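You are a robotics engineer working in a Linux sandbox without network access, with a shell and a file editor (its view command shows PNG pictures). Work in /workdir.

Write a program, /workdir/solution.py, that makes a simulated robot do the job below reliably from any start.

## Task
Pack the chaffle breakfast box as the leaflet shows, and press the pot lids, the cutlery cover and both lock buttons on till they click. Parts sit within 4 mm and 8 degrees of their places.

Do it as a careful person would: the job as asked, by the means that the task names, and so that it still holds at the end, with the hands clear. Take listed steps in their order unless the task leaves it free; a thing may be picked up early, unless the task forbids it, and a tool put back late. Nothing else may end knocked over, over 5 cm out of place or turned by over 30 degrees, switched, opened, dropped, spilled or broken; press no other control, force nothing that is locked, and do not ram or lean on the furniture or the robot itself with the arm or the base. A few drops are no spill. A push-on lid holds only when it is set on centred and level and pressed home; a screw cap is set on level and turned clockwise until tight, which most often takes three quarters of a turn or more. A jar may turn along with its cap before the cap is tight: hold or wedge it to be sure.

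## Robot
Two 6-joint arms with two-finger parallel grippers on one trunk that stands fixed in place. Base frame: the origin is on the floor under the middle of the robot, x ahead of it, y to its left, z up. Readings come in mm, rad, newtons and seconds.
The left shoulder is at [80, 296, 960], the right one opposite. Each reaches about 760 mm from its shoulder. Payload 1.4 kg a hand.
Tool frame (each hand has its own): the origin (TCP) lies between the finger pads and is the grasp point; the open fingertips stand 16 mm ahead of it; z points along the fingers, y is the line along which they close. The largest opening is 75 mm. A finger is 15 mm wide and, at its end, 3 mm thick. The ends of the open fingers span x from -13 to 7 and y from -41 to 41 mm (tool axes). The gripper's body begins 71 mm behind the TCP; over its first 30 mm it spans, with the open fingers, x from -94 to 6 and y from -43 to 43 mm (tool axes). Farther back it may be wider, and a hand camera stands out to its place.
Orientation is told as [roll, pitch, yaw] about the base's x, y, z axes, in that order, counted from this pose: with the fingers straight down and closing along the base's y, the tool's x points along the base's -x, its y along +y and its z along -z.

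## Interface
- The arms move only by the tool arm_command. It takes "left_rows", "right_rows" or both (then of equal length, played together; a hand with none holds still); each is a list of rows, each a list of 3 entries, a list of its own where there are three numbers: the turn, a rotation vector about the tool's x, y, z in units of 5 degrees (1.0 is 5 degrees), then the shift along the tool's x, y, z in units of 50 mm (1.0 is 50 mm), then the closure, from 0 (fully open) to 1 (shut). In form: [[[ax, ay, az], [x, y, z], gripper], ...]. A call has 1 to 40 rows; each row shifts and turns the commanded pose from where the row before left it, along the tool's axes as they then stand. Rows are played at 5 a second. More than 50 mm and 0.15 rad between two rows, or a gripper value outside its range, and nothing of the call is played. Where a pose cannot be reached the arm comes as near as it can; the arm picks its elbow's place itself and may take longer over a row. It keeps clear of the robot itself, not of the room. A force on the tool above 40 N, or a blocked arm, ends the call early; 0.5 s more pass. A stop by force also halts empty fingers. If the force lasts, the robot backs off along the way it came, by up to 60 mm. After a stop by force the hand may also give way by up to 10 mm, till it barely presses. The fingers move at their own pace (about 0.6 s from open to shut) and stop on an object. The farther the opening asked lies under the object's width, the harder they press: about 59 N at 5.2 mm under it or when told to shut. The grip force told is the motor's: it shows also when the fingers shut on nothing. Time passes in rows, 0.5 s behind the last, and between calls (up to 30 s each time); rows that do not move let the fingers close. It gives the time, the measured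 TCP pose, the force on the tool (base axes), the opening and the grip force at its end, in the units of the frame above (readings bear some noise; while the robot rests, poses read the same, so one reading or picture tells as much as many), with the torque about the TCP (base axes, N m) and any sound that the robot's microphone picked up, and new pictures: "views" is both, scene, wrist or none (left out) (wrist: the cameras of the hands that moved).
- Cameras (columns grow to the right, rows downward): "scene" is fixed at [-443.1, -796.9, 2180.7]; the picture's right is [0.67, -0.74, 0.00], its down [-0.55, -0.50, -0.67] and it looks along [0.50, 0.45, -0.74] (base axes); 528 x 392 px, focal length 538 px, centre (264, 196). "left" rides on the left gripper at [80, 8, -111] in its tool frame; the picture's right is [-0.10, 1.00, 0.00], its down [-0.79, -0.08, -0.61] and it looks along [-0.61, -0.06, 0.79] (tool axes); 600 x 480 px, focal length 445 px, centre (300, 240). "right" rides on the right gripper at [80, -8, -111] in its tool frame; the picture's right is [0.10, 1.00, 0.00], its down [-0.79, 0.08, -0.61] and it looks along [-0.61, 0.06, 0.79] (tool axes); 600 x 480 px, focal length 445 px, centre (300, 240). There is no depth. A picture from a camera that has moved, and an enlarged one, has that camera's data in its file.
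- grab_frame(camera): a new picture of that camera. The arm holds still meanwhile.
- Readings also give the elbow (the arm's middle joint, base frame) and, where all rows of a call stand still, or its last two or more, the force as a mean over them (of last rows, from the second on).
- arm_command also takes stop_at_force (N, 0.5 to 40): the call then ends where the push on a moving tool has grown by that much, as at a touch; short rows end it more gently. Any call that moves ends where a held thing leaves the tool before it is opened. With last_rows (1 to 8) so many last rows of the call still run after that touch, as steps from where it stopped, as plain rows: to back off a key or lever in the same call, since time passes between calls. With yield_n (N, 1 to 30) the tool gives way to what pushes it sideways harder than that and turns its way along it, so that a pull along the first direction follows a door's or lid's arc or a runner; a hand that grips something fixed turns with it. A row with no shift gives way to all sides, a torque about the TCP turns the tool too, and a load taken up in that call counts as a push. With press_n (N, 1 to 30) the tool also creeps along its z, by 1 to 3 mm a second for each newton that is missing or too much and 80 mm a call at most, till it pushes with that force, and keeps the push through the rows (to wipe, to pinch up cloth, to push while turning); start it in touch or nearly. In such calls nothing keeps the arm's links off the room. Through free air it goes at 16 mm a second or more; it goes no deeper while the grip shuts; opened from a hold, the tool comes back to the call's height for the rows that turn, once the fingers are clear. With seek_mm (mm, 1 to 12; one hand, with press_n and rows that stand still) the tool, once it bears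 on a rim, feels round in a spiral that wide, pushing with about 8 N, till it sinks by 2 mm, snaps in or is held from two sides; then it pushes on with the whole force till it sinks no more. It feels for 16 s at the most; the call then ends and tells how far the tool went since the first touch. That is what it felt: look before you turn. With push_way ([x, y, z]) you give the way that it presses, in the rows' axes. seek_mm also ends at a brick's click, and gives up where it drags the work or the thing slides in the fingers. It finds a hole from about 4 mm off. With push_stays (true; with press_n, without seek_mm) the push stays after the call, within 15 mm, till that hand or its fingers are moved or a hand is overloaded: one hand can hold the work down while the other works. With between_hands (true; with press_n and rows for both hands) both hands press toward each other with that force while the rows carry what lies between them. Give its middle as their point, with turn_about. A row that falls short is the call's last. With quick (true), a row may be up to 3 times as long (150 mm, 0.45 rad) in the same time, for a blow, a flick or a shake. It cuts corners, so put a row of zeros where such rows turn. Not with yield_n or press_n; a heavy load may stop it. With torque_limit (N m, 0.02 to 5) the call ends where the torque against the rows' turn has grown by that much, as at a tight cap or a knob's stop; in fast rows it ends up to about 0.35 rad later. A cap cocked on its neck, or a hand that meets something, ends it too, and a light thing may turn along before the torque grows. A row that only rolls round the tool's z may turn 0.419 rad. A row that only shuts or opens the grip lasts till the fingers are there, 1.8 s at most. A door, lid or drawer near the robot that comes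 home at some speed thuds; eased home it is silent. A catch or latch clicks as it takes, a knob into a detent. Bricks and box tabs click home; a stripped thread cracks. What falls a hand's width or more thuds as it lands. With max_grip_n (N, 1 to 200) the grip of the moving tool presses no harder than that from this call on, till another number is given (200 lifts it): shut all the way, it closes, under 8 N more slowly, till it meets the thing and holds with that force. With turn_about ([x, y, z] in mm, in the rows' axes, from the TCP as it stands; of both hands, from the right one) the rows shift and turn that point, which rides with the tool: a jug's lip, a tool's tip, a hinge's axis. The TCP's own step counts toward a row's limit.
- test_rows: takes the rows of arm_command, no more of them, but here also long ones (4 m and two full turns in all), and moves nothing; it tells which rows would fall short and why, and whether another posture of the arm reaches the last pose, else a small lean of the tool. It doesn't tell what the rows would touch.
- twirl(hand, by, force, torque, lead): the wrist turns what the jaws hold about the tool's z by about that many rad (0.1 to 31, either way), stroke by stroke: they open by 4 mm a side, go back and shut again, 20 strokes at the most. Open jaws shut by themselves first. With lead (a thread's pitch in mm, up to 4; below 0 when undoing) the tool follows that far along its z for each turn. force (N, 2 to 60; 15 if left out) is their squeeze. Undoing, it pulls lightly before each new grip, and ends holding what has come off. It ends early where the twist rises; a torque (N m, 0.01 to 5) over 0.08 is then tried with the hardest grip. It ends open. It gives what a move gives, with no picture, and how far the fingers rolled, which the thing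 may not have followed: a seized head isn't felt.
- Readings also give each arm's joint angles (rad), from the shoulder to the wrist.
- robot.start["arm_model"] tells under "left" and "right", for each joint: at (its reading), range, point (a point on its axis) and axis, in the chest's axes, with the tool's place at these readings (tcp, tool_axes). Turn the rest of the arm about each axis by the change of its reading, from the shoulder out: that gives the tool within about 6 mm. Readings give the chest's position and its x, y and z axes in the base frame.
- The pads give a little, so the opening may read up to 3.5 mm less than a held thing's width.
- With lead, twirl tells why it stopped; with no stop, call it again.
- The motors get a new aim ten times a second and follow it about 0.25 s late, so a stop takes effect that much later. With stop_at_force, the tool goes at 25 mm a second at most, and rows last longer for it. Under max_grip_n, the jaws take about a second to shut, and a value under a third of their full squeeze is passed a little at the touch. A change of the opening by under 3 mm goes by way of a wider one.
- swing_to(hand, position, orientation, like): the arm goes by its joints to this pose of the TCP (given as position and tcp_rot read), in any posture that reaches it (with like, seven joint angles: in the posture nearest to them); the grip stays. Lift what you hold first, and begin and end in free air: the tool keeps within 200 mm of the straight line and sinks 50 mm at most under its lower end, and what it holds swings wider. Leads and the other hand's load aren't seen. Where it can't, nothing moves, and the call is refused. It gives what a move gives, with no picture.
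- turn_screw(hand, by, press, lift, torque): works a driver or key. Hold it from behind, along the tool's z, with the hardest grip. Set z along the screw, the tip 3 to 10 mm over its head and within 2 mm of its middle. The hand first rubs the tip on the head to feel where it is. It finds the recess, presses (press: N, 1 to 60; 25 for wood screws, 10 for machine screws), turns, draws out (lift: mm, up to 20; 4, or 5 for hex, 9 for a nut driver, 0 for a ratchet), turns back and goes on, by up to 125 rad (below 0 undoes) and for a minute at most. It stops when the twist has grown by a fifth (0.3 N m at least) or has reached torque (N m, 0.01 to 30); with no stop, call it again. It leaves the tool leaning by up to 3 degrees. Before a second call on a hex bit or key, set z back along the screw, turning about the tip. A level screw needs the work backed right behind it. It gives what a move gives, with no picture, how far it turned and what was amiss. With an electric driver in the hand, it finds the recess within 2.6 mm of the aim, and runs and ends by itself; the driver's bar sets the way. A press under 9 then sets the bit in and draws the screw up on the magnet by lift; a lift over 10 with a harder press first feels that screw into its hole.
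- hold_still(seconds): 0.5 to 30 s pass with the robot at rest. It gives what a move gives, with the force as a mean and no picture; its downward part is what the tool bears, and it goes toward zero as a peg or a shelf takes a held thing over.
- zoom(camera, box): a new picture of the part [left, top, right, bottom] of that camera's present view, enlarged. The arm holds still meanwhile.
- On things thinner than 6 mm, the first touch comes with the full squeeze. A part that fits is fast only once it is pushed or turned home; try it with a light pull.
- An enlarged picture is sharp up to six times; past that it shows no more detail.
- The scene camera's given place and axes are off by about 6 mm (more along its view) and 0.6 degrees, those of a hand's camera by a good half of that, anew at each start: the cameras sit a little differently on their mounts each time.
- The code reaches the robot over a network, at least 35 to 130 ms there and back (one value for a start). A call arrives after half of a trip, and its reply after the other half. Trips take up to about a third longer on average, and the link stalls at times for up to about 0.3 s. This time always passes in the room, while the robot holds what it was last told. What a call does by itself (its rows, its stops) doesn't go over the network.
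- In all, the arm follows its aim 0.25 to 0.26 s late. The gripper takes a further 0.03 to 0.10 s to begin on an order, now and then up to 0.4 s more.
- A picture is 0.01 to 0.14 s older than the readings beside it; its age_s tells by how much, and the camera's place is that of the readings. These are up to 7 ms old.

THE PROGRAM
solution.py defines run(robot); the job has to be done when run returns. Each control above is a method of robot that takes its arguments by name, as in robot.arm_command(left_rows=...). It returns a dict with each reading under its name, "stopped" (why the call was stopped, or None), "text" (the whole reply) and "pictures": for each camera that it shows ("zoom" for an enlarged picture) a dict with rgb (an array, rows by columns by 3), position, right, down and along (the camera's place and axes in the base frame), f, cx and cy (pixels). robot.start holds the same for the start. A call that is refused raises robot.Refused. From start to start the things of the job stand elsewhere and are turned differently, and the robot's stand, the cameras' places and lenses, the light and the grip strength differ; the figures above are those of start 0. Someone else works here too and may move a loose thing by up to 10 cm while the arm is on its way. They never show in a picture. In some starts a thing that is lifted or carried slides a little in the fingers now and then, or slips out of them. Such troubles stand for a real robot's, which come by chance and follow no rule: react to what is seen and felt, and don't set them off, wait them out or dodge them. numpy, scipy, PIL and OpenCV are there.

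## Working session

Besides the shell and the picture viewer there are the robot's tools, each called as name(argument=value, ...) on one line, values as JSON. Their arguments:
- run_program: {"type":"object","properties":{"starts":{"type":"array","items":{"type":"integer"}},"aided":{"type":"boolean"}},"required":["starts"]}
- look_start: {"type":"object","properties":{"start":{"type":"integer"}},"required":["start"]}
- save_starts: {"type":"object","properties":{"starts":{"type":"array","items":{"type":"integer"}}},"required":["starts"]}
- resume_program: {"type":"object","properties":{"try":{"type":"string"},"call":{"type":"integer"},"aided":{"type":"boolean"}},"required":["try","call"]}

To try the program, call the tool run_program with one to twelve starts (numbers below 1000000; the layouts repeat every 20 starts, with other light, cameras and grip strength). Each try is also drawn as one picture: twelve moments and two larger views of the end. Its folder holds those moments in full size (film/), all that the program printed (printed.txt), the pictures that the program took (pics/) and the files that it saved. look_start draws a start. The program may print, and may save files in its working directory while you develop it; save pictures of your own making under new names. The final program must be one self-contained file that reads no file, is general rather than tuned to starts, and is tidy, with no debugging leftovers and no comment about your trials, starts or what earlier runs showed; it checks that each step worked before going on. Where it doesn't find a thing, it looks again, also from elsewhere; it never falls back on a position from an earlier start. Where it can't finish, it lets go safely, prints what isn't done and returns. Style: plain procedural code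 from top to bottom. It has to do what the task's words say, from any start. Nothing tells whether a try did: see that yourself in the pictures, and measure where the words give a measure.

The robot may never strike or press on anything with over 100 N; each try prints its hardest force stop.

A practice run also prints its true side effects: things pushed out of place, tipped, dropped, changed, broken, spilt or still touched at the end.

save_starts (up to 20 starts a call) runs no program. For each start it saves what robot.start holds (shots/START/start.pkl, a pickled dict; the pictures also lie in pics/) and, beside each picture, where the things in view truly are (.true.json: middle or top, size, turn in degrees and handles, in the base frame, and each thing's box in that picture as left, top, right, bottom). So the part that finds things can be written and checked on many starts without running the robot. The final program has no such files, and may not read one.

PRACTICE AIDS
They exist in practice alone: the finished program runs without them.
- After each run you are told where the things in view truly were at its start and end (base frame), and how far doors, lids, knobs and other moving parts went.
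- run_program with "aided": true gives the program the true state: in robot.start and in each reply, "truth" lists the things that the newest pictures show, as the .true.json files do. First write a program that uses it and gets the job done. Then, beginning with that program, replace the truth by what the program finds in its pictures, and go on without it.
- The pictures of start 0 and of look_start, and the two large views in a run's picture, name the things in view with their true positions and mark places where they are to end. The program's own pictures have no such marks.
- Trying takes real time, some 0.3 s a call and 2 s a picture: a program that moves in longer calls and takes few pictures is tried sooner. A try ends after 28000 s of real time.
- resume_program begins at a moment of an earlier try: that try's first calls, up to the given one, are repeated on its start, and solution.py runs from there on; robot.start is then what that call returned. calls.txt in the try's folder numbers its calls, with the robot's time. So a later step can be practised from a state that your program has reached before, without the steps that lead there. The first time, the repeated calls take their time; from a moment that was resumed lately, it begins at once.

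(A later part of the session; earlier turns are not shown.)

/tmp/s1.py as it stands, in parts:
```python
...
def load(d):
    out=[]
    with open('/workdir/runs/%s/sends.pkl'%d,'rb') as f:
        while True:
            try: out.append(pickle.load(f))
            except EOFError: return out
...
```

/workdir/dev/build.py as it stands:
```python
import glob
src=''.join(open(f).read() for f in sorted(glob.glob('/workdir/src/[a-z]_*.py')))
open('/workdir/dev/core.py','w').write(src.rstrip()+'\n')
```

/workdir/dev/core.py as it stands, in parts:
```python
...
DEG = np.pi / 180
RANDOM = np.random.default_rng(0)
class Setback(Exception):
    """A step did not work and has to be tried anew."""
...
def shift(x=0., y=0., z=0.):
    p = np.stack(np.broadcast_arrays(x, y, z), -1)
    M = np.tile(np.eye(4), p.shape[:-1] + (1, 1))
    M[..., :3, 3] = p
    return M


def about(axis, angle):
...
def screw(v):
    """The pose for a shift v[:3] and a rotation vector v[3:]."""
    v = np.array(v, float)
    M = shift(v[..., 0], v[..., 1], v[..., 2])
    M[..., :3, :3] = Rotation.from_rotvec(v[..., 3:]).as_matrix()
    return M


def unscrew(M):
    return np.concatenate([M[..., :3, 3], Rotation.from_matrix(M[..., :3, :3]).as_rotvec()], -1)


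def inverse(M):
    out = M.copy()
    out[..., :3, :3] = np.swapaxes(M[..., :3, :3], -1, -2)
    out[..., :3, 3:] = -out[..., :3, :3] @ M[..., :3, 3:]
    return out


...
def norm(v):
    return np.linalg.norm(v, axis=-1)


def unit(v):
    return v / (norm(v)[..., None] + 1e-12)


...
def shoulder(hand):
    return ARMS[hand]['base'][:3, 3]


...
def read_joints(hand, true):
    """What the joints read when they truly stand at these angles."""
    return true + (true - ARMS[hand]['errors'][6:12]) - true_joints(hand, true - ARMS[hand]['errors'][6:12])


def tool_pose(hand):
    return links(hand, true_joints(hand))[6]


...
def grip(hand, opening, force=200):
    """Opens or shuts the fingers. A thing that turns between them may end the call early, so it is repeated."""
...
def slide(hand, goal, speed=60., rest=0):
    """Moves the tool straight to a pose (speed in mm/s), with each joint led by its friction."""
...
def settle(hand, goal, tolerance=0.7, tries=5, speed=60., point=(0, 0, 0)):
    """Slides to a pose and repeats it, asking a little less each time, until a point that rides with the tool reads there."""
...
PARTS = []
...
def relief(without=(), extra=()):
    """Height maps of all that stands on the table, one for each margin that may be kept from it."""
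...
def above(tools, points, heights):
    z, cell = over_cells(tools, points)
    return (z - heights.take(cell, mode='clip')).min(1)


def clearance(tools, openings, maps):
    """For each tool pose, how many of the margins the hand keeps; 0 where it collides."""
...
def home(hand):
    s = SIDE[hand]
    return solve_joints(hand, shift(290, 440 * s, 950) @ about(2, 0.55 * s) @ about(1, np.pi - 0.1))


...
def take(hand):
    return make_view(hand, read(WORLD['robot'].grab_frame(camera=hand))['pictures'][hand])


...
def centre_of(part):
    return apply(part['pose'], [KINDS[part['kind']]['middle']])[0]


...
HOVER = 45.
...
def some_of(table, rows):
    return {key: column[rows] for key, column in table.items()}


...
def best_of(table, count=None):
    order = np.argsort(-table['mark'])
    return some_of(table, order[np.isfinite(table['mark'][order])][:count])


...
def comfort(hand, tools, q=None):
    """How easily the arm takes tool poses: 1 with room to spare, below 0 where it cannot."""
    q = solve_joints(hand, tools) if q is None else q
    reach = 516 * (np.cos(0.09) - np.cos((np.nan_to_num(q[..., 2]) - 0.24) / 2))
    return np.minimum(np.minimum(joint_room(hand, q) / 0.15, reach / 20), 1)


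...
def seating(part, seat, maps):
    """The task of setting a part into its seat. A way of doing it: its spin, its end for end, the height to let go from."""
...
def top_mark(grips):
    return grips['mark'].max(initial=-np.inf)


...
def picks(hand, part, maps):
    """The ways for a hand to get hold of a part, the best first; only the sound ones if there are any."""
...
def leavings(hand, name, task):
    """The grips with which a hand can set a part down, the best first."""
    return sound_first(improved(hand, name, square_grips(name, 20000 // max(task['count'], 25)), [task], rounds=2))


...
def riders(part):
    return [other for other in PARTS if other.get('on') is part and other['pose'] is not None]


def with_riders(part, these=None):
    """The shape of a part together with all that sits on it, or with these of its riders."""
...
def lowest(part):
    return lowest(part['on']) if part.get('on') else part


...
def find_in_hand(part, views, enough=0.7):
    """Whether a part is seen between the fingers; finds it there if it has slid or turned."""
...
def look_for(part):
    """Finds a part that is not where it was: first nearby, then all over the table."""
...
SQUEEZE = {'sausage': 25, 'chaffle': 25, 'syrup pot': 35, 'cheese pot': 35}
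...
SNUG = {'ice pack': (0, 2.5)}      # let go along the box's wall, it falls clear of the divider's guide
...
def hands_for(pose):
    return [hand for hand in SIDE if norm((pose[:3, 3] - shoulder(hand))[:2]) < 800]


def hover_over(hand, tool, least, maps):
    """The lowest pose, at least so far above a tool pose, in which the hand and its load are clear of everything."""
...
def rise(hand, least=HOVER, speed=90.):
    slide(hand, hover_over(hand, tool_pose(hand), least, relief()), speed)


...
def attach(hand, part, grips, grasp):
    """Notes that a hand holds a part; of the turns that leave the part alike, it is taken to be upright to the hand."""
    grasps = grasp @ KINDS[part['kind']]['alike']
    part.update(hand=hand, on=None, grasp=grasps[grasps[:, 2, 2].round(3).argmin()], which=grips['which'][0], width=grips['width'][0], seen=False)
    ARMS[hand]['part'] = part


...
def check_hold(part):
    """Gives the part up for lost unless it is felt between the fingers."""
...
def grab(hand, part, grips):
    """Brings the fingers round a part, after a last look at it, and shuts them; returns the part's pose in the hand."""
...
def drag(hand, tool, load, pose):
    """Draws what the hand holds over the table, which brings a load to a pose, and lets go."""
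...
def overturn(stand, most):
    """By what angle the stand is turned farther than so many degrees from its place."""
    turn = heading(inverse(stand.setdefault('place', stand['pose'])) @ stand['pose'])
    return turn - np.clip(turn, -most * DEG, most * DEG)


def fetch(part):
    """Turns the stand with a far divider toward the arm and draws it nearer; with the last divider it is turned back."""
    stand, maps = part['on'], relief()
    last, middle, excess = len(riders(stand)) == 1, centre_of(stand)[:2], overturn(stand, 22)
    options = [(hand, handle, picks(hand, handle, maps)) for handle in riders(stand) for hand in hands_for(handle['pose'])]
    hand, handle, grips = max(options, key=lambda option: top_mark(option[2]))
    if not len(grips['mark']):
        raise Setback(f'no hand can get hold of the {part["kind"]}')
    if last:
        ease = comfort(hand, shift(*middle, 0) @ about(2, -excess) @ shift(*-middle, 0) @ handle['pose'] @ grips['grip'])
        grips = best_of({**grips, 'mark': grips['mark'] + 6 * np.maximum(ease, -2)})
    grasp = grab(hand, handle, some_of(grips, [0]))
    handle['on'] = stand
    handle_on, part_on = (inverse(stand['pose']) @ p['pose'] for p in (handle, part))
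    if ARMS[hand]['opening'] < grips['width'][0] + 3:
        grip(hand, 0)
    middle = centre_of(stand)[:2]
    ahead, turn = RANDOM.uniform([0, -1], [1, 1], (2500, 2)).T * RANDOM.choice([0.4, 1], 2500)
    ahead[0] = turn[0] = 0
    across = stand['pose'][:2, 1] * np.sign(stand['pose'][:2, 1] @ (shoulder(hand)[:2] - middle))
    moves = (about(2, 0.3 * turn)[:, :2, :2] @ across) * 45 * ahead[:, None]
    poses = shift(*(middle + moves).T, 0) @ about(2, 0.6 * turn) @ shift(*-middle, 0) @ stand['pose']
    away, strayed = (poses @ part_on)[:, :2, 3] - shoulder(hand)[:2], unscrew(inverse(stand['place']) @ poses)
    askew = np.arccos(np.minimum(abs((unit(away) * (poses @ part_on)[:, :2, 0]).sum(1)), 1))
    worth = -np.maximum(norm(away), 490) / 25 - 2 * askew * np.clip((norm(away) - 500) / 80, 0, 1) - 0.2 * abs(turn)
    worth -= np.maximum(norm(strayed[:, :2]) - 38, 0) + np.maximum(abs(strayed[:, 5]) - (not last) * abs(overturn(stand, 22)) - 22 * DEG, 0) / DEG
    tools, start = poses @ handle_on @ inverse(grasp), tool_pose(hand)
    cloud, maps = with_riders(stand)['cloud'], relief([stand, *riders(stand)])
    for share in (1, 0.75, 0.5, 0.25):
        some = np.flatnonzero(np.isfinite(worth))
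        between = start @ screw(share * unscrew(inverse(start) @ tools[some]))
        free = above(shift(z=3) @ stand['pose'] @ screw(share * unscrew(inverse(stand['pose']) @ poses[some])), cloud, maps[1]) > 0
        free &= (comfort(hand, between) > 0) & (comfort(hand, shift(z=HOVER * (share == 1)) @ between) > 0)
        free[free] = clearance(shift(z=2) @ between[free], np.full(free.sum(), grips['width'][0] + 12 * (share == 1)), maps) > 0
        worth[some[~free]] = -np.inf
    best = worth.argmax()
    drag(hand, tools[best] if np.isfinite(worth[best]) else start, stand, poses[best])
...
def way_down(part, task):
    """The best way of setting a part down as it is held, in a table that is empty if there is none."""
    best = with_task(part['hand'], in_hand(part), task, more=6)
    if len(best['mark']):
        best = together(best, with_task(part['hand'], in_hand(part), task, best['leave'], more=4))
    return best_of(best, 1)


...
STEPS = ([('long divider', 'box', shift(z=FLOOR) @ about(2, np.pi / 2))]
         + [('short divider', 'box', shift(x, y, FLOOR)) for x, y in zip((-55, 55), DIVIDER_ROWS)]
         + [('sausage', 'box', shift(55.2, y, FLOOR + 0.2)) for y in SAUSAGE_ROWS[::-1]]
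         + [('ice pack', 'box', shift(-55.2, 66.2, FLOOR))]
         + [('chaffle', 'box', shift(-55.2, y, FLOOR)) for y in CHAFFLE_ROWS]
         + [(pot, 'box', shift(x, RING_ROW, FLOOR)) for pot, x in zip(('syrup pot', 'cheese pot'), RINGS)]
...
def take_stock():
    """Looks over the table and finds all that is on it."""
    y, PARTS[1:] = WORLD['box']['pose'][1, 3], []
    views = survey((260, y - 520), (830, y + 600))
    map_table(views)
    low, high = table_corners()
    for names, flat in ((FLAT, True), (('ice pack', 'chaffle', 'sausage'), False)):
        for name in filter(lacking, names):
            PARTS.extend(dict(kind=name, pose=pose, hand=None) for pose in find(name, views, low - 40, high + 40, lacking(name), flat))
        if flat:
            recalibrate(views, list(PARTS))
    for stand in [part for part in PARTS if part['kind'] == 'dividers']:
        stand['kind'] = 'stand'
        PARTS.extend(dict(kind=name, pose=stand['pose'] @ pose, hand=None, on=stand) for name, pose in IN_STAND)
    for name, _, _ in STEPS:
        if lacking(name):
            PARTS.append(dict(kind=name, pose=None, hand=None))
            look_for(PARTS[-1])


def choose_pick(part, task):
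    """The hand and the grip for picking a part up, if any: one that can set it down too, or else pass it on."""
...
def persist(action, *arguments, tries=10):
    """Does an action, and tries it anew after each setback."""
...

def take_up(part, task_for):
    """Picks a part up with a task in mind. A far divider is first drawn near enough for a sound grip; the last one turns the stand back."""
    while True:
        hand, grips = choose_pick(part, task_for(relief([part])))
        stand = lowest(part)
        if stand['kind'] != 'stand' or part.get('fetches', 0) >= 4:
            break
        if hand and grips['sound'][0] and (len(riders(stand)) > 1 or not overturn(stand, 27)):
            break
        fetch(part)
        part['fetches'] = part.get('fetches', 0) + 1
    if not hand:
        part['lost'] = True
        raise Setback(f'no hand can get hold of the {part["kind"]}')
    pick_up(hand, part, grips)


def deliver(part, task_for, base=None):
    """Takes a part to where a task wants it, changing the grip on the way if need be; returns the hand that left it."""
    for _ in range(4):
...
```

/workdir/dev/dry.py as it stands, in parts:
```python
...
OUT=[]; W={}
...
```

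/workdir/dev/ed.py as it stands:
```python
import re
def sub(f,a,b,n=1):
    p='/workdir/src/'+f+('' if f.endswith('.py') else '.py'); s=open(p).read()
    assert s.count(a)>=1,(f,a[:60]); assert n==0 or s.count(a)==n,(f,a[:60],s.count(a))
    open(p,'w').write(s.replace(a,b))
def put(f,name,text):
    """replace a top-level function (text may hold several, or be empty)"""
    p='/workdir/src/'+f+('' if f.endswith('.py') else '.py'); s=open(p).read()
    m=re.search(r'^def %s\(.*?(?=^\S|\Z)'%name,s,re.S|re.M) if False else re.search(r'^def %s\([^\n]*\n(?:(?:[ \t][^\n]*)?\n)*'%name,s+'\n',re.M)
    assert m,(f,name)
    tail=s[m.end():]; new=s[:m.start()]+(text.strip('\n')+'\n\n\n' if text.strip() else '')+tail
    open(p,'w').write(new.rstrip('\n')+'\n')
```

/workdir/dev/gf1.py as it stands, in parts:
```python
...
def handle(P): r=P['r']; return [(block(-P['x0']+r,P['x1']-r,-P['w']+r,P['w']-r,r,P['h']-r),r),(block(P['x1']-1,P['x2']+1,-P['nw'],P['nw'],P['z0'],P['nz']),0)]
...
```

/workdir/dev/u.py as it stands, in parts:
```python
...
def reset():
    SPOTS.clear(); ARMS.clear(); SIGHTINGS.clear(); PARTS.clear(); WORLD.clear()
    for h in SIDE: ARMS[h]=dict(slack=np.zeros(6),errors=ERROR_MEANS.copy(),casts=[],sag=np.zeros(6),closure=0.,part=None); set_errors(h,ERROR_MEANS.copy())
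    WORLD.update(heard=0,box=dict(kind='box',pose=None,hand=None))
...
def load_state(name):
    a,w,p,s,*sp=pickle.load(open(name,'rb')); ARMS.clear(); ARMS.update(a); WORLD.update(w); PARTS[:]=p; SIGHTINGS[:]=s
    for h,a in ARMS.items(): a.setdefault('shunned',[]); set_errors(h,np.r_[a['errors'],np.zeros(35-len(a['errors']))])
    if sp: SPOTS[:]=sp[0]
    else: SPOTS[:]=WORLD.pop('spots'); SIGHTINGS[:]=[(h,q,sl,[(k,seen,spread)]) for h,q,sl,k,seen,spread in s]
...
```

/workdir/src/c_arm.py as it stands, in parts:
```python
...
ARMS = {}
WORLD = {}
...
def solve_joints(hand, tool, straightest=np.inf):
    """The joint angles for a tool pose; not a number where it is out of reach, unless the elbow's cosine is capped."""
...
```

```bash
cd /workdir/dev; cat > /tmp/f2.py <<'EOF'
import sys; sys.path.insert(0,'/workdir/dev'); sys.argv=['x','13']
import dry; from dry import *
reset(); a,w,p=pickle.load(open('/tmp/f1.pkl','rb')); ARMS.clear(); ARMS.update(a); WORLD.update(w); PARTS[:]=p; W['t']=0
st=[s for s in PARTS if s['kind']=='stand'][0]; h=riders(st)[0]
maps=relief(); mid=centre_of(st)[:2]
g=picks('left',h,maps); ex=overturn(st,22); print(ex/DEG)
back=lambda d:shift(*mid,0)@about(2,d)@shift(*-mid,0)
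e=comfort('left',back(-ex)@h['pose']@g['grip']); g=best_of({**g,'mark':g['mark']+6*np.maximum(e,-2)})
for k in range(3):
  G=g['grip'][k]; print(G[:3,3].round(),g['mark'][k].round(1),g['sound'][k])
  for d in (0,-3,-6,-10,-15,-20,-24):
    T=back(d*DEG)@h['pose']@G
    print('  ',d,comfort('left',T).round(2),comfort('left',shift(z=45)@T).round(2),solve_joints('left',T).round(2),clearance(T[None],np.array([15.]),relief([st,h])))
EOF
python3 /tmp/f2.py; grep -n "^LOW\|^HIGH" ../src/c_arm.py
```

```text
23.62555418949956
[-9.  0. 52.] 9.2 True
   0 1.0 1.0 [ 0.14  1.06  1.41 -0.33  0.79 -0.4 ] [5]
   -3 1.0 1.0 [ 0.13  1.07  1.36 -0.27  0.74 -0.45] [0]
   -6 1.0 1.0 [ 0.12  1.09  1.31 -0.19  0.68 -0.5 ] [0]
   -10 1.0 1.0 [ 0.11  1.12  1.23 -0.08  0.62 -0.59] [0]
   -15 1.0 1.0 [ 0.09  1.18  1.09  0.11  0.54 -0.71] [0]
   -20 1.0 1.0 [ 0.08  1.26  0.89  0.36  0.48 -0.87] [0]
   -24 0.38 0.23 [ 0.07  1.38  0.63  0.64  0.43 -1.02] [0]
[-9.  0. 49.] 9.1 True
   0 1.0 1.0 [ 0.14  1.06  1.39 -0.3   0.8  -0.41] [5]
   -3 1.0 1.0 [ 0.13  1.08  1.35 -0.24  0.75 -0.46] [0]
   -6 1.0 1.0 [ 0.12  1.1   1.29 -0.16  0.69 -0.52] [0]
   -10 1.0 1.0 [ 0.11  1.13  1.21 -0.04  0.63 -0.61] [0]
   -15 1.0 1.0 [ 0.09  1.18  1.07  0.15  0.56 -0.73] [0]
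   -20 1.0 1.0 [ 0.08  1.27  0.87  0.4   0.49 -0.89] [0]
   -24 0.3 0.16 [ 0.07  1.39  0.6   0.68  0.45 -1.03] [0]
[-4.  0. 52.] 8.9 True
   0 1.0 1.0 [ 0.15  1.07  1.38 -0.32  0.8  -0.4 ] [5]
   -3 1.0 1.0 [ 0.14  1.08  1.34 -0.25  0.74 -0.45] [0]
   -6 1.0 1.0 [ 0.13  1.1   1.29 -0.18  0.69 -0.5 ] [0]
   -10 1.0 1.0 [ 0.11  1.13  1.21 -0.06  0.63 -0.58] [0]
   -15 1.0 1.0 [ 0.1   1.18  1.07  0.12  0.55 -0.71] [0]
   -20 1.0 1.0 [ 0.09  1.26  0.88  0.36  0.49 -0.86] [0]
   -24 0.35 0.21 [ 0.08  1.38  0.62  0.64  0.44 -1.01] [0]
6:LOW = np.array([-2.583, -1.536, 0.42, -1.536, 0.25, -2.059])
7:HIGH = np.array([3.019, 2.059, 3.054, 1.536, 2.89, 2.059])
```

```bash
cd /workdir; cat > /tmp/e4.py <<'EOF'
import sys; sys.path.insert(0,'/workdir/dev')
from ed import *
sub('j_handling','''    if last:
        ease = comfort(hand, shift(*middle, 0) @ about(2, -excess) @ shift(*-middle, 0) @ handle['pose'] @ grips['grip'])
        grips = best_of({**grips, 'mark': grips['mark'] + 6 * np.maximum(ease, -2)})
''','''    maps = relief([stand, *riders(stand)])
    for share in (1, 0.8, 0.5, 0.25) if last else ():
        tools = shift(*middle, 0) @ about(2, -share * excess) @ shift(*-middle, 0) @ handle['pose'] @ grips['grip']
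        grips = best_of({**grips, 'mark': grips['mark'] + 3 * (comfort(hand, tools) > 0.1) * (clearance(tools, grips['width'] + 12, maps) > 0)})
''')
sub('j_handling',"    cloud, maps = with_riders(stand)['cloud'], relief([stand, *riders(stand)])\n","    cloud = with_riders(stand)['cloud']\n")
EOF
python3 /tmp/e4.py; python3 dev/build.py; cd dev; cat > /tmp/f3.py <<'EOF'
import sys; sys.path.insert(0,'/workdir/dev'); sys.argv=['x','13']
import dry; from dry import *
reset(); a,w,p=pickle.load(open('/tmp/f1.pkl','rb')); ARMS.clear(); ARMS.update(a); WORLD.update(w); PARTS[:]=p; W['t']=0
core.persist(core.do_step,*STEPS[2]); print(OUT)
EOF
python3 /tmp/f3.py
```

```text
['gLl54', 'drag1/-17', 'gLl64', 'drag0/-6', 'gLl63', 'drag0/-1', 'gLl50~14', 'drag0/-6', 'gLl37', 'HO', 'seatl44']
```

```bash
cd /workdir; cat > /tmp/e5.py <<'EOF'
import sys; sys.path.insert(0,'/workdir/dev')
from ed import *
put('j_handling','pick_up','''
def lift_out(hand, part, sound):
    """Lifts a part that has been grabbed. One that has to turn into the fingers is held lightly until it hangs free."""
    if not sound:
        slide(hand, hover_over(hand, tool_pose(hand), 30 if 'divider' in part['kind'] else 12, [WORLD['fixtures']]), 30.)
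        grip(hand, 0, SQUEEZE.get(part['kind'], 40))
    rise(hand, HOVER if sound else 25, 60.)
    check_hold(part)
    part['seen'] = find_in_hand(part, [take(hand)])
''')
put('j_handling','fetch','''
def stand_move(hand, stand, part, most):
    """The best pose to which the hand can draw the stand by the divider that it holds, and the tool's pose there.

    It brings a part within easier reach, and leaves the stand near its place and turned by so many degrees at most.
    """
    handle, middle, start = ARMS[hand]['part'], centre_of(stand)[:2], tool_pose(hand)
    ahead, turn = RANDOM.uniform([0, -1], [1, 1], (2500, 2)).T * RANDOM.choice([0.4, 1], 2500)
    ahead[:100], turn[0] = 0, 0
    across = stand['pose'][:2, 1] * np.sign(stand['pose'][:2, 1] @ (shoulder(hand)[:2] - middle))
    ways = (about(2, 0.3 * turn)[:, :2, :2] @ across) * 45 * ahead[:, None]
    moves = shift(*(middle + ways).T, 0) @ about(2, 0.6 * turn) @ shift(*-middle, 0)
    away, strayed = (moves @ part['pose'])[:, :2, 3] - shoulder(hand)[:2], unscrew(inverse(stand['place']) @ moves @ stand['pose'])
    askew = np.arccos(np.minimum(abs((unit(away) * (moves @ part['pose'])[:, :2, 0]).sum(1)), 1))
    worth = -np.maximum(norm(away), 490) / 25 - 2 * askew * np.clip((norm(away) - 500) / 80, 0, 1) - 0.2 * abs(turn)
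    worth -= np.maximum(norm(strayed[:, :2]) - 38, 0) + np.maximum(abs(strayed[:, 5]) / DEG - most, 0)
    cloud, maps = with_riders(stand)['cloud'], relief([stand, *riders(stand)])
    for share in (1, 0.75, 0.5, 0.25):
        some = np.flatnonzero(np.isfinite(worth))
        between = start @ screw(share * unscrew(inverse(start) @ moves[some] @ start))
        free = above(shift(z=3) @ between @ inverse(start) @ stand['pose'], cloud, maps[1]) > 0
        free &= (comfort(hand, between) > 0) & (comfort(hand, shift(z=HOVER * (share == 1)) @ between) > 0)
        free[free] = clearance(shift(z=2) @ between[free], np.full(free.sum(), handle['width'] + 12 * (share == 1)), maps) > 0
        worth[some[~free]] = -np.inf
    move = moves[worth.argmax()]
    return move @ stand['pose'], move @ start


def fetch(part):
    """Turns the stand with a far divider toward the arm and draws it nearer."""
    stand, maps = part['on'], relief()
    options = [(hand, handle, picks(hand, handle, maps)) for handle in riders(stand) for hand in hands_for(handle['pose'])]
    hand, handle, grips = max(options, key=lambda option: top_mark(option[2]))
    if not len(grips['mark']):
        raise Setback(f'no hand can get hold of the {part["kind"]}')
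    stand.setdefault('place', stand['pose'])
    grab(hand, handle, some_of(grips, [0]))
    handle['on'] = stand
    if ARMS[hand]['opening'] < grips['width'][0] + 3:
        grip(hand, 0)
    pose, tool = stand_move(hand, stand, part, 22 + abs(overturn(stand, 22)) / DEG)
    drag(hand, tool, stand, pose)
    look_for(stand)


def turn_back(hand, part):
    """Turns the stand back toward its place by its last divider, and lifts that out."""
    stand, grips = part['on'], picks(hand, part, relief())
    maps, middle = relief([stand, part]), centre_of(stand)[:2]
    for share in (1, 0.8, 0.5, 0.25):
        tools = shift(*middle, 0) @ about(2, -share * overturn(stand, 24)) @ shift(*-middle, 0) @ part['pose'] @ grips['grip']
        grips = best_of({**grips, 'mark': grips['mark'] + 3 * (comfort(hand, tools) > 0.1) * (clearance(tools, grips['width'] + 12, maps) > 0)})
    grab(hand, part, some_of(grips, [0]))
    stand['pose'], tool = stand_move(hand, stand, part, 24)
    slide(hand, shift(z=1) @ tool, 45.)
    settle(hand, tool, 1.5, 2, 30.)
    lift_out(hand, part, grips['sound'][0])
''')
put('k_job','take_up','''
def take_up(part, task_for):
    """Picks a part up with a task in mind; a far divider is first drawn near enough for a sound grip."""
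    while True:
        hand, grips = choose_pick(part, task_for(relief([part])))
        stand, sound = lowest(part), bool(hand) and grips['sound'][0]
        if sound or stand['kind'] != 'stand' or part.get('fetches', 0) >= 4:
            break
        fetch(part)
        part['fetches'] = part.get('fetches', 0) + 1
    if not hand:
        part['lost'] = True
        raise Setback(f'no hand can get hold of the {part["kind"]}')
    if sound and stand['kind'] == 'stand' and len(riders(stand)) == 1 and overturn(stand, 27):
        turn_back(hand, part)
    else:
        grab(hand, part, grips)
        lift_out(hand, part, sound)
''')
sub('g_finding','@@@','',0) if False else None
sub('k_job',"        stand['kind'] = 'stand'\n","        stand.update(kind='stand', place=stand['pose'])\n")
sub('j_handling',"    stand.setdefault('place', stand['pose'])\n    grab(","    grab(")
sub('j_handling',"stand.setdefault('place', stand['pose'])","stand['place']")
EOF
python3 /tmp/e5.py; python3 dev/build.py; cd dev; sed -i "s/^    res=\[\]/    res=[]; [s.setdefault('place',s['pose']) for s in PARTS if s['kind']=='stand']/" dry.py;  cat >> /tmp/f3.py <<'EOF'
st=[s for s in PARTS if s['kind']=='stand'][0]; print(unscrew(inverse(st['place'])@st['pose'])*[1,1,1,57,57,57])
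EOF
python3 /tmp/f3.py; grep -n "pick_up" *.py ../src/*; (python3 dry.py 13,2 > /tmp/d1.txt &) ; python3 dry.py 19,0; sleep 15; cat /tmp/d1.txt
```

```text
['gLl50', 'HO', 'HO', 'seatl41']
[  5.52 -37.84   0.01  -0.     0.    29.71]
start19 t681 cpu60 -1: gLl0 parkl0 gRl0 parkl0 gRl0 parkl0 gRl4 drag150/0 | 0lo: gLl66~21 drag38/-5 gLl65 HO seatl31 | 2sh: gLl47 HO seatl44 | 5ic: gLl57 HO seatl44d26 | 9ch: gLl56~52 parkl23 gLl10 seatl10
start0 t669 cpu59 -1: gLl1 parkl1 gLl1 parkl1 gRl1 parkl1 gRl1 parkl1 gLl16 drag174/0 | 0lo: gLl62 drag38/-11 gLl56 seatl56 | 4sa: gLl47 HO seatl16d5 | 5ic: gLl15 parkl10 gRl33 seatl33d24 | 9ch: gLl5w1 HO seatl2
start13 t739 cpu64 -1: gLl6 parkl6 gLl4 parkl4 gRl15 parkl15 gRl1 parkl1 gRl2 drag125/0 | 0lo: gLl53~42 drag43/-0 gLl58 HO seatl36 | 1sh: gLl53 HO HO seatl28 | 2sh: gLl51 HO HO seatl33 | 13po: gLl1 parkl1 gRl3 seatl3
start2 t684 cpu60 -1: gRl0 parkl0 gRl4 parkl4 gRl13 parkl13 gRl14 parkl14 gRl1 drag160/0 | 0lo: gLl64~17 drag36/2 gLl62 seatl62 | 1sh: gLl53 <noroute left look_from head[18. 13.] gap[ 55. 195.] body[ 18. 216.]> seatl53 | 9ch: gLl59~30 seatl52d6 | 18sp: gRl14 parkl14 gRl3 parkl3 gRl0 parkl0 gRl7 seatl7d6
```

```bash
cd /workdir/dev; cat > /tmp/f4.py <<'EOF'
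import sys; sys.path.insert(0,'/workdir/dev'); sys.argv=['x','13']
import dry; from dry import *
reset(); load_state('/workdir/states/start2/state.pkl'); W['t']=0
for h,a in ARMS.items(): a.update(q=read_joints(h,home(h)),sag=np.zeros(6),opening=75.); a['aim']=a['q'].copy()
box=WORLD['box']; box['pose']=shift(-160,0,0)@box['pose']; print(box['pose'].round(2))
for name,on,seat in STEPS[:18]:
    p=next(p for p in PARTS if p['kind']==name and not p.get('done')); b=next(p for p in PARTS if p['kind']==on)
    p.update(pose=b['pose']@seat,on=b,done=True,seat=seat)
sp=next(p for p in PARTS if p['kind']=='spoon'); print(centre_of(sp))
for name,k in (('spoon',18),):
  for i in range(5):
    maps=relief([sp]); task=seating(sp,b['pose']@STEPS[k][2],maps)
    print([(h,len(g['mark']),top_mark(g).round(1)) for h in SIDE for g in [leavings(h,name,task)]],end=' ')
    h,g=choose_pick(sp,task); print(h,g['mark'].round(1),g.get('leave'),g['grip'][0][:3,3].round(),end=' ')
    attach(h,sp,g,inverse(g['grip'][0])); print([top_mark(way_down(sp,task)).round(1) for _ in range(3)]); sp['hand']=None; ARMS[h]['part']=None
EOF
python3 /tmp/f4.py
```

```text
[[   0.01    1.      0.    400.91]
 [  -1.      0.01    0.   -109.06]
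 [   0.     -0.      1.    740.71]
 [   0.      0.      0.      1.  ]]
[ 381.49 -189.17  744.48]
[('left', 425, np.float64(6.2)), ('right', 696, np.float64(6.4))] Traceback (most recent call last):
  File "/tmp/f4.py", line 14, in <module>
    h,g=choose_pick(sp,task); print(h,g['mark'].round(1),g.get('leave'),g['grip'][0][:3,3].round(),end=' ')
                                      ~^^^^^^^^
TypeError: 'NoneType' object is not subscriptable
```

```bash
cd /workdir/dev; sed -i "s/; print(centre_of(sp))/; sp['pose']=shift(350,-400,740)@about(2,1.0)/" /tmp/f4.py; python3 /tmp/f4.py
```

```text
[[   0.01    1.      0.    400.91]
 [  -1.      0.01    0.   -109.06]
 [   0.     -0.      1.    740.71]
 [   0.      0.      0.      1.  ]]
[('left', 425, np.float64(6.2)), ('right', 696, np.float64(6.4))] right [14.5] [[0.84 0.72 0.09]] [ 2.  0. 16.] [np.float64(2.4), np.float64(2.4), np.float64(2.4)]
[('left', 439, np.float64(6.3)), ('right', 696, np.float64(6.4))] right [14.5] [[0.8  0.38 0.08]] [ 3.  0. 16.] [np.float64(2.4), np.float64(2.4), np.float64(2.4)]
[('left', 434, np.float64(6.3)), ('right', 684, np.float64(6.4))] right [14.5] [[0.39 0.42 0.13]] [ 1.  0. 17.] [np.float64(2.4), np.float64(2.4), np.float64(2.4)]
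[('left', 433, np.float64(6.3)), ('right', 670, np.float64(6.4))] right [14.5] [[0.8  0.38 0.17]] [ 2.  0. 17.] [np.float64(2.4), np.float64(2.4), np.float64(2.4)]
[('left', 438, np.float64(6.2)), ('right', 699, np.float64(6.4))] right [14.5] [[0.38 0.6  0.01]] [ 2.  0. 18.] [np.float64(2.4), np.float64(2.4), np.float64(2.4)]
```

```bash
cd /workdir/dev; cat > /tmp/f5.py <<'EOF'
import sys; sys.path.insert(0,'/workdir/dev'); sys.argv=['x','13']
import dry; from dry import *
reset(); load_state('/workdir/states/start2/state.pkl'); W['t']=0
for h,a in ARMS.items(): a.update(q=read_joints(h,home(h)),sag=np.zeros(6),opening=75.); a['aim']=a['q'].copy()
box=WORLD['box']; B=box['pose']
for trial in range(8):
  for p in PARTS: p.update(done=False,on=None)
  box['pose']=shift(-160+RANDOM.uniform(-30,30),RANDOM.uniform(-30,30),0)@B@about(2,RANDOM.uniform(-0.1,0.1))
  for name,on,seat in STEPS[:18]:
    p=next(p for p in PARTS if p['kind']==name and not p.get('done')); b=next(p for p in PARTS if p['kind']==on)
    p.update(pose=b['pose']@seat@shift(0,RANDOM.normal()*1.0*(name=='fork'),0),on=b,done=True,seat=seat)
  sp=next(p for p in PARTS if p['kind']=='spoon'); sp['pose']=shift(350,-400,740)@about(2,RANDOM.uniform(0,6))
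  for i in range(2):
    maps=relief([sp]); task=seating(sp,b['pose']@STEPS[18][2],maps)
    print([(len(g['mark']),float(top_mark(g).round(1))) for h in SIDE for g in [leavings(h,'spoon',task)]],end=' ')
    h,g=choose_pick(sp,task); print(h,g['mark'].round(1),g.get('leave'),g['grip'][0][:3,3].round(),end=' ')
    attach(h,sp,g,inverse(g['grip'][0])); print([float(top_mark(way_down(sp,task)).round(1)) for _ in range(3)],end=' '); 
    out=[]
    for _ in range(6):
        sp['grasp']=screw(RANDOM.normal(size=6)*[1,0.3,1,0.01,0.02,0.01])@inverse(g['grip'][0]); out.append(float(top_mark(way_down(sp,task)).round(1)))
    print(out); sp['hand']=None; ARMS[h]['part']=None
EOF
python3 /tmp/f5.py
```

```text
[(383, 6.1), (611, 6.3)] right [13.9] [[0.15 0.94 0.6 ]] [ 1.  0. 17.] [2.0, 2.0, 2.0] [0.9, 1.8, 1.9, 2.0, 1.9, 2.1]
[(384, 5.7), (615, 6.3)] right [14.2] [[0.68 0.92 0.29]] [ 0.  0. 19.] [2.3, 2.3, 2.3] [2.1, 2.2, 2.1, 0.9, 1.7, 1.8]
[(439, 6.1), (583, 6.4)] right [14.5] [[0.88 0.93 0.41]] [ 2.  0. 19.] [2.3, 2.3, 2.3] [2.2, 2.4, 2.1, 2.4, 1.9, 2.1]
[(456, 6.1), (598, 6.4)] right [14.5] [[0.11 0.66 0.33]] [ 3.  0. 19.] [2.3, 2.3, 2.3] [2.4, 2.3, 2.7, 1.7, 2.7, 2.2]
[(419, 5.9), (674, 6.3)] right [14.4] [[0.09 0.07 0.41]] [ 6.  0. 18.] [2.3, 2.3, 2.3] [2.7, 2.0, 2.3, 2.6, 2.3, 1.0]
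[(431, 6.0), (663, 6.3)] right [14.5] [[0.3  0.85 0.12]] [ 4.  0. 19.] [2.3, 2.3, 2.3] [2.3, 2.2, 2.7, 2.2, 2.3, 2.3]
[(420, 6.1), (757, 6.3)] right [14.5] [[0.57 0.87 0.37]] [ 3.  0. 19.] [2.2, 2.2, 2.2] [2.4, 2.3, 1.7, 1.6, 2.5, 1.7]
[(416, 6.2), (730, 6.3)] right [14.4] [[0.89 0.34 0.48]] [ 3.  0. 18.] [2.0, 2.0, 2.0] [0.9, 1.7, 2.0, 2.0, 2.1, 1.5]
[(489, 6.0), (624, 6.3)] right [12.1] [[0.79 0.8  0.49]] [ 4.  0. 19.] [0.2, 0.2, 0.2] [0.2, 0.3, -inf, -inf, -0.1, 0.3]
[(461, 6.0), (611, 6.2)] right [11.8] [[0.16 0.17 0.71]] [ 8.  0. 18.] [0.2, 0.2, 0.2] [0.6, 0.2, 0.3, -0.9, 0.1, -0.2]
[(437, 6.3), (677, 6.4)] right [14.7] [[0.37 0.9  0.08]] [ 2.  0. 18.] [2.4, 2.4, 2.4] [2.4, 2.4, 2.4, 2.4, 2.2, 2.4]
[(454, 6.3), (657, 6.4)] right [14.7] [[0.99 0.1  0.17]] [ 1.  0. 18.] [2.4, 2.4, 2.4] [2.4, 2.2, 2.1, 2.4, 2.4, 2.4]
[(474, 5.9), (658, 6.4)] right [14.6] [[0.56 0.44 0.19]] [ 2.  0. 18.] [2.4, 2.4, 2.4] [2.3, 1.0, 1.7, 2.1, 1.7, 2.2]
[(447, 6.2), (635, 6.3)] right [14.5] [[0.63 0.46 0.33]] [ 1.  0. 19.] [2.3, 2.3, 2.3] [1.7, 2.1, 2.3, 2.7, 2.6, 2.6]
[(408, 6.2), (723, 6.3)] right [14.2] [[0.18 0.59 0.51]] [-0.  0. 19.] [1.9, 1.9, 1.9] [2.0, 1.7, 1.5, 1.8, 0.7, 1.9]
[(423, 6.0), (708, 6.3)] right [14.4] [[0.88 0.04 0.24]] [ 3.  0. 19.] [2.2, 2.2, 2.2] [2.4, 1.8, 2.0, 1.8, 1.9, 2.4]
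```

```bash
cd /workdir
cat solution.py; python3 -m pyflakes dev/core.py 2>/dev/null | head
```

```text
import sys; sys.path.insert(0,'/workdir/dev'); import drv
def run(robot): drv.main(robot)
```

run_program(starts=[20,21,22,24,25,26,28])

```text
start 20: the program ran to its end; ended at 1410 s after 1011 calls; force stops 0; side effects: none; picture: runs/023_start20/film.png
truly, at the start (base frame, mm): breakfast box middle [571.0, 8.0, 778.0], turned -94.0 degrees; long divider middle [729.0, 254.0, 775.0], turned -118.0 degrees; short divider middle [701.0, 269.0, 775.0], turned -118.0 degrees; short divider middle [673.0, 285.0, 775.0], turned -118.0 degrees; ice pack middle [613.0, 460.0, 766.0], turned -78.0 degrees; chaffle half middle [434.0, 163.0, 768.0], turned 118.0 degrees; chaffle half middle [551.0, 385.0, 763.0], turned -179.0 degrees; chaffle half middle [555.0, 273.0, 746.0], turned -71.0 degrees; chaffle half middle [333.0, 328.0, 763.0], turned 76.0 degrees; sausage link middle [375.0, 517.0, 750.0], turned -45.0 degrees; sausage link middle [688.0, 450.0, 750.0], turned 55.0 degrees; syrup pot middle [364.0, -37.0, 759.0], turned 80.0 degrees; cream cheese pot middle [437.0, 53.0, 759.0], turned 82.0 degrees; breakfast box lid middle [595.0, -306.0, 748.0], turned -89.0 degrees; travel fork middle [400.0, -338.0, 744.0], turned -94.0 degrees; travel spoon middle [340.0, -366.0, 744.0], turned -82.0 degrees
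truly, at the end (base frame, mm): breakfast box middle [407.0, -11.0, 778.0], turned -80.0 degrees; breakfast box lid middle [406.0, -12.0, 810.0], turned -80.0 degrees; travel fork middle [417.0, -10.0, 811.0], turned -80.0 degrees; cutlery cover middle [459.0, -372.0, 746.0], turned -90.0 degrees; lock button middle [386.0, 110.0, 815.0], turned -152.0 degrees; lock button middle [428.0, -133.0, 815.0], turned 156.0 degrees; toast rack middle [458.0, 237.0, 751.0], turned -84.0 degrees; leaflet middle [795.0, -140.0, 873.0], turned -90.0 degrees; divider stand middle [677.0, 288.0, 752.0], turned -140.0 degrees; sausage board middle [425.0, 418.0, 744.0], turned -97.0 degrees
time up at 17 [(13, 'no hand can get hold of the pot lid')]

start 21: the program ran to its end; ended at 1318 s after 999 calls; force stops 0; side effects: none; picture: runs/023_start21/film.png
truly, at the start (base frame, mm): breakfast box middle [579.0, 3.0, 778.0], turned -91.0 degrees; long divider middle [660.0, 260.0, 775.0], turned -90.0 degrees; short divider middle [628.0, 260.0, 775.0], turned -90.0 degrees; short divider middle [596.0, 260.0, 775.0], turned -90.0 degrees; ice pack middle [743.0, 340.0, 766.0], turned -177.0 degrees; chaffle half middle [758.0, 228.0, 763.0], turned 85.0 degrees; chaffle half middle [547.0, 210.0, 763.0], turned 82.0 degrees; chaffle half middle [472.0, 480.0, 768.0], turned 29.0 degrees; chaffle half middle [328.0, 200.0, 763.0], turned -65.0 degrees; sausage link middle [332.0, 74.0, 750.0], turned -87.0 degrees; sausage link middle [604.0, 529.0, 750.0], turned -179.0 degrees; syrup pot middle [387.0, 93.0, 759.0], turned -135.0 degrees; cream cheese pot middle [340.0, -95.0, 759.0], turned -96.0 degrees; breakfast box lid middle [591.0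, -303.0, 748.0], turned -90.0 degrees; travel fork middle [384.0, -381.0, 744.0], turned -89.0 degrees; travel spoon middle [339.0, -430.0, 744.0], turned 87.0 degrees
truly, at the end (base frame, mm): breakfast box middle [449.0, 7.0, 778.0], turned -93.0 degrees; breakfast box lid middle [450.0, 8.0, 810.0], turned -93.0 degrees; travel fork middle [461.0, 7.0, 811.0], turned -93.0 degrees; travel spoon middle [437.0, 8.0, 811.0], turned -93.0 degrees; cutlery cover middle [450.0, 8.0, 816.0], turned -92.0 degrees; lock button middle [454.0, 130.0, 815.0], turned 26.0 degrees; lock button middle [444.0, -116.0, 815.0], turned -44.0 degrees; sausage board middle [405.0, 392.0, 744.0], turned -72.0 degrees; toast rack middle [448.0, 240.0, 751.0], turned -90.0 degrees; divider stand middle [605.0, 261.0, 752.0], turned -70.0 degrees
ended, setbacks 3 failed []

start 22: the program ran to its end; ended at 1281 s after 931 calls; force stops 0; side effects: none; picture: runs/023_start22/film.png
truly, at the start (base frame, mm): breakfast box middle [563.0, -110.0, 778.0], turned -90.0 degrees; long divider middle [745.0, 158.0, 775.0], turned -79.0 degrees; short divider middle [713.0, 152.0, 775.0], turned -79.0 degrees; short divider middle [682.0, 146.0, 775.0], turned -79.0 degrees; ice pack middle [675.0, 291.0, 766.0], turned 119.0 degrees; chaffle half middle [401.0, 253.0, 769.0], turned -141.0 degrees; chaffle half middle [328.0, 308.0, 763.0], turned 79.0 degrees; chaffle half middle [332.0, 146.0, 763.0], turned 100.0 degrees; chaffle half middle [753.0, 307.0, 763.0], turned 61.0 degrees; sausage link middle [485.0, 367.0, 759.0], turned 43.0 degrees; sausage link middle [506.0, 239.0, 750.0], turned 178.0 degrees; syrup pot middle [431.0, 16.0, 759.0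], turned -121.0 degrees; cream cheese pot middle [387.0, -48.0, 759.0], turned -85.0 degrees; breakfast box lid middle [598.0, -400.0, 748.0], turned -90.0 degrees; travel fork middle [370.0, -448.0, 744.0], turned -118.0 degrees; travel spoon middle [383.0, -189.0, 744.0], turned 9.0 degrees
truly, at the end (base frame, mm): breakfast box middle [412.0, -69.0, 778.0], turned -90.0 degrees; short divider middle [674.0, 137.0, 775.0], turned -56.0 degrees; breakfast box lid middle [411.0, -69.0, 810.0], turned -90.0 degrees; travel fork middle [422.0, -69.0, 811.0], turned -90.0 degrees; travel spoon middle [399.0, -68.0, 811.0], turned -90.0 degrees; cutlery cover middle [411.0, -69.0, 816.0], turned 90.0 degrees; lock button middle [412.0, 54.0, 815.0], turned -120.0 degrees; lock button middle [411.0, -192.0, 815.0], turned -65.0 degrees; toast rack middle [448.0, 140.0, 751.0], turned -90.0 degrees; linen caddy middle [553.0, 660.0, 771.0], turned -90.0 degrees
ended, setbacks 6 failed [(1, 'the short divider is not where it was')]

start 24: the program ran to its end; ended at 1174 s after 797 calls; force stops 0; side effects: none; picture: runs/023_start24/film.png
truly, at the start (base frame, mm): breakfast box middle [558.0, 10.0, 778.0], turned -90.0 degrees; long divider middle [660.0, 260.0, 775.0], turned -90.0 degrees; short divider middle [628.0, 260.0, 775.0], turned -90.0 degrees; short divider middle [596.0, 260.0, 775.0], turned -90.0 degrees; ice pack middle [808.0, 367.0, 766.0], turned -125.0 degrees; chaffle half middle [395.0, 144.0, 768.0], turned 68.0 degrees; chaffle half middle [524.0, 374.0, 763.0], turned 72.0 degrees; chaffle half middle [751.0, 248.0, 763.0], turned -61.0 degrees; chaffle half middle [492.0, 500.0, 763.0], turned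 20.0 degrees; sausage link middle [341.0, 378.0, 750.0], turned 39.0 degrees; sausage link middle [628.0, 472.0, 750.0], turned 172.0 degrees; syrup pot middle [343.0, 257.0, 759.0], turned -134.0 degrees; cream cheese pot middle [325.0, -85.0, 759.0], turned -162.0 degrees; breakfast box lid middle [598.0, -300.0, 748.0], turned -90.0 degrees; travel fork middle [399.0, -410.0, 744.0], turned -170.0 degrees; travel spoon middle [348.0, -263.0, 744.0], turned -80.0 degrees
truly, at the end (base frame, mm): breakfast box middle [442.0, 13.0, 778.0], turned -85.0 degrees; long divider middle [442.0, 13.0, 771.0], turned 5.0 degrees; short divider middle [486.0, 70.0, 771.0], turned -85.0 degrees; short divider middle [442.0, -44.0, 771.0], turned -85.0 degrees; ice pack middle [504.0, 72.0, 770.0], turned 93.0 degrees; chaffle half middle [464.0, 71.0, 767.0], turned 95.0 degrees; chaffle half middle [436.0, 69.0, 767.0], turned -85.0 degrees; chaffle half middle [381.0, 64.0, 767.0], turned -85.0 degrees; chaffle half middle [408.0, 66.0, 767.0], turned -85.0 degrees; sausage link middle [386.0, -48.0, 754.0], turned -87.0 degrees; sausage link middle [419.0, -44.0, 754.0], turned 95.0 degrees; syrup pot middle [483.0, -13.0, 763.0], turned -124.0 degrees; cream cheese pot middle [488.0, -65.0, 763.0], turned 177.0 degrees; breakfast box lid middle [588.0, -283.0, 748.0], turned -87.0 degrees; travel fork middle [399.0, -410.0, 744.0], turned -170.0 degrees; travel spoon middle [348.0, -263.0, 744.0], turned -80.0 degrees
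ended, setbacks 6 failed [(14, 'no hand can get hold of the ice pack')]

start 25: the program ran to its end; ended at 484 s after 314 calls; force stops 0; side effects: none; picture: runs/023_start25/film.png
truly, at the start (base frame, mm): breakfast box middle [584.0, -93.0, 778.0], turned -84.0 degrees; long divider middle [708.0, 158.0, 775.0], turned -91.0 degrees; short divider middle [676.0, 158.0, 775.0], turned -91.0 degrees; short divider middle [644.0, 159.0, 775.0], turned -91.0 degrees; ice pack middle [606.0, 343.0, 766.0], turned 87.0 degrees; chaffle half middle [317.0, 174.0, 763.0], turned -92.0 degrees; chaffle half middle [579.0, 121.0, 763.0], turned 120.0 degrees; chaffle half middle [422.0, 209.0, 749.0], turned -29.0 degrees; chaffle half middle [534.0, 355.0, 763.0], turned 128.0 degrees; sausage link middle [690.0, 373.0, 750.0], turned -33.0 degrees; sausage link middle [340.0, 320.0, 750.0], turned 34.0 degrees; syrup pot middle [400.0, -28.0, 759.0], turned 178.0 degrees; cream cheese pot middle [401.0, -87.0, 759.0], turned 97.0 degrees; breakfast box lid middle [595.0, -403.0, 748.0], turned -89.0 degrees; travel fork middle [394.0, -466.0, 744.0], turned -83.0 degrees; travel spoon middle [333.0, -470.0, 744.0], turned 103.0 degrees
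truly, at the end (base frame, mm): breakfast box middle [422.0, -77.0, 778.0], turned -85.0 degrees; long divider middle [681.0, 168.0, 775.0], turned -70.0 degrees; short divider middle [646.0, 156.0, 775.0], turned -70.0 degrees; short divider middle [616.0, 145.0, 775.0], turned -70.0 degrees; chaffle half middle [317.0, 174.0, 763.0], turned -92.0 degrees; chaffle half middle [579.0, 121.0, 763.0], turned 120.0 degrees; chaffle half middle [422.0, 209.0, 749.0], turned -29.0 degrees; sausage link middle [690.0, 373.0, 750.0], turned -33.0 degrees; sausage link middle [340.0, 320.0, 750.0], turned 34.0 degrees; syrup pot middle [535.0, 225.0, 759.0], turned -142.0 degrees; cream cheese pot middle [370.0, -277.0, 759.0], turned 80.0 degrees; breakfast box lid middle [595.0, -403.0, 748.0], turned -89.0 degrees; travel fork middle [394.0, -466.0, 744.0], turned -83.0 degrees; travel spoon middle [333.0, -470.0, 744.0], turned 103.0 degrees; pot lid middle [468.0, -561.0, 745.0], turned -82.0 degrees; pot lid middle [356.0, -346.0, 745.0], turned -156.0 degrees
ended, setbacks 5 failed [(0, 'the long divider is not where it was')]

start 26: the program ran to its end; ended at 1236 s after 942 calls; force stops 0; side effects: none; picture: runs/023_start26/film.png
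truly, at the start (base frame, mm): breakfast box middle [578.0, 0.0, 778.0], turned -85.0 degrees; long divider middle [670.0, 250.0, 775.0], turned -84.0 degrees; short divider middle [638.0, 247.0, 775.0], turned -84.0 degrees; short divider middle [607.0, 243.0, 775.0], turned -84.0 degrees; ice pack middle [601.0, 481.0, 766.0], turned -43.0 degrees; chaffle half middle [357.0, 311.0, 763.0], turned 7.0 degrees; chaffle half middle [392.0, 152.0, 763.0], turned 178.0 degrees; chaffle half middle [778.0, 140.0, 763.0], turned 77.0 degrees; chaffle half middle [523.0, 460.0, 763.0], turned 105.0 degrees; sausage link middle [695.0, 397.0, 750.0], turned -13.0 degrees; sausage link middle [529.0, 351.0, 750.0], turned -52.0 degrees; syrup pot middle [423.0, 74.0, 759.0], turned 50.0 degrees; cream cheese pot middle [352.0, 4.0, 759.0], turned -95.0 degrees; breakfast box lid middle [598.0, -300.0, 748.0], turned -90.0 degrees; travel fork middle [312.0, -379.0, 744.0], turned -85.0 degrees; travel spoon middle [379.0, -323.0, 744.0], turned -99.0 degrees
truly, at the end (base frame, mm): breakfast box middle [434.0, -4.0, 778.0], turned -84.0 degrees; chaffle half middle [809.0, 130.0, 746.0], turned 16.0 degrees; breakfast box lid middle [435.0, -3.0, 810.0], turned -84.0 degrees; travel fork middle [446.0, -2.0, 811.0], turned -84.0 degrees; travel spoon middle [423.0, -3.0, 811.0], turned -84.0 degrees; cutlery cover middle [435.0, -3.0, 816.0], turned -84.0 degrees; lock button middle [422.0, 118.0, 815.0], turned -14.0 degrees; lock button middle [447.0, -127.0, 815.0], turned -16.0 degrees; divider stand middle [615.0, 241.0, 752.0], turned -63.0 degrees
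ended, setbacks 9 failed [(9, 'no hand can get hold of the chaffle')]

start 28: the program ran to its end; ended at 1285 s after 970 calls; force stops 0; side effects: none; picture: runs/023_start28/film.png
truly, at the start (base frame, mm): breakfast box middle [553.0, 3.0, 778.0], turned -87.0 degrees; long divider middle [653.0, 276.0, 775.0], turned -84.0 degrees; short divider middle [621.0, 273.0, 775.0], turned -84.0 degrees; short divider middle [589.0, 269.0, 775.0], turned -84.0 degrees; ice pack middle [775.0, 155.0, 766.0], turned 62.0 degrees; chaffle half middle [485.0, 393.0, 772.0], turned 136.0 degrees; chaffle half middle [465.0, 252.0, 770.0], turned -101.0 degrees; chaffle half middle [775.0, 309.0, 763.0], turned 61.0 degrees; chaffle half middle [332.0, 158.0, 763.0], turned 86.0 degrees; sausage link middle [349.0, 470.0, 750.0], turned 88.0 degrees; sausage link middle [359.0, 337.0, 750.0], turned 90.0 degrees; syrup pot middle [414.0, -23.0, 759.0], turned 101.0 degrees; cream cheese pot middle [335.0, -33.0, 759.0], turned 56.0 degrees; breakfast box lid middle [598.0, -300.0, 748.0], turned -90.0 degrees; travel fork middle [322.0, -370.0, 744.0], turned -86.0 degrees; travel spoon middle [386.0, -310.0, 744.0], turned -84.0 degrees
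truly, at the end (base frame, mm): breakfast box middle [429.0, -26.0, 778.0], turned -86.0 degrees; breakfast box lid middle [429.0, -26.0, 810.0], turned -86.0 degrees; travel fork middle [440.0, -26.0, 811.0], turned -85.0 degrees; travel spoon middle [417.0, -26.0, 811.0], turned -86.0 degrees; cutlery cover middle [429.0, -26.0, 816.0], turned -86.0 degrees; lock button middle [421.0, 97.0, 815.0], turned -7.0 degrees; lock button middle [438.0, -149.0, 815.0], turned 131.0 degrees; sausage board middle [454.0, 438.0, 744.0], turned -105.0 degrees; toast rack middle [466.0, 241.0, 751.0], turned -100.0 degrees; divider stand middle [593.0, 268.0, 752.0], turned -68.0 degrees
ended, setbacks 7 failed []
```

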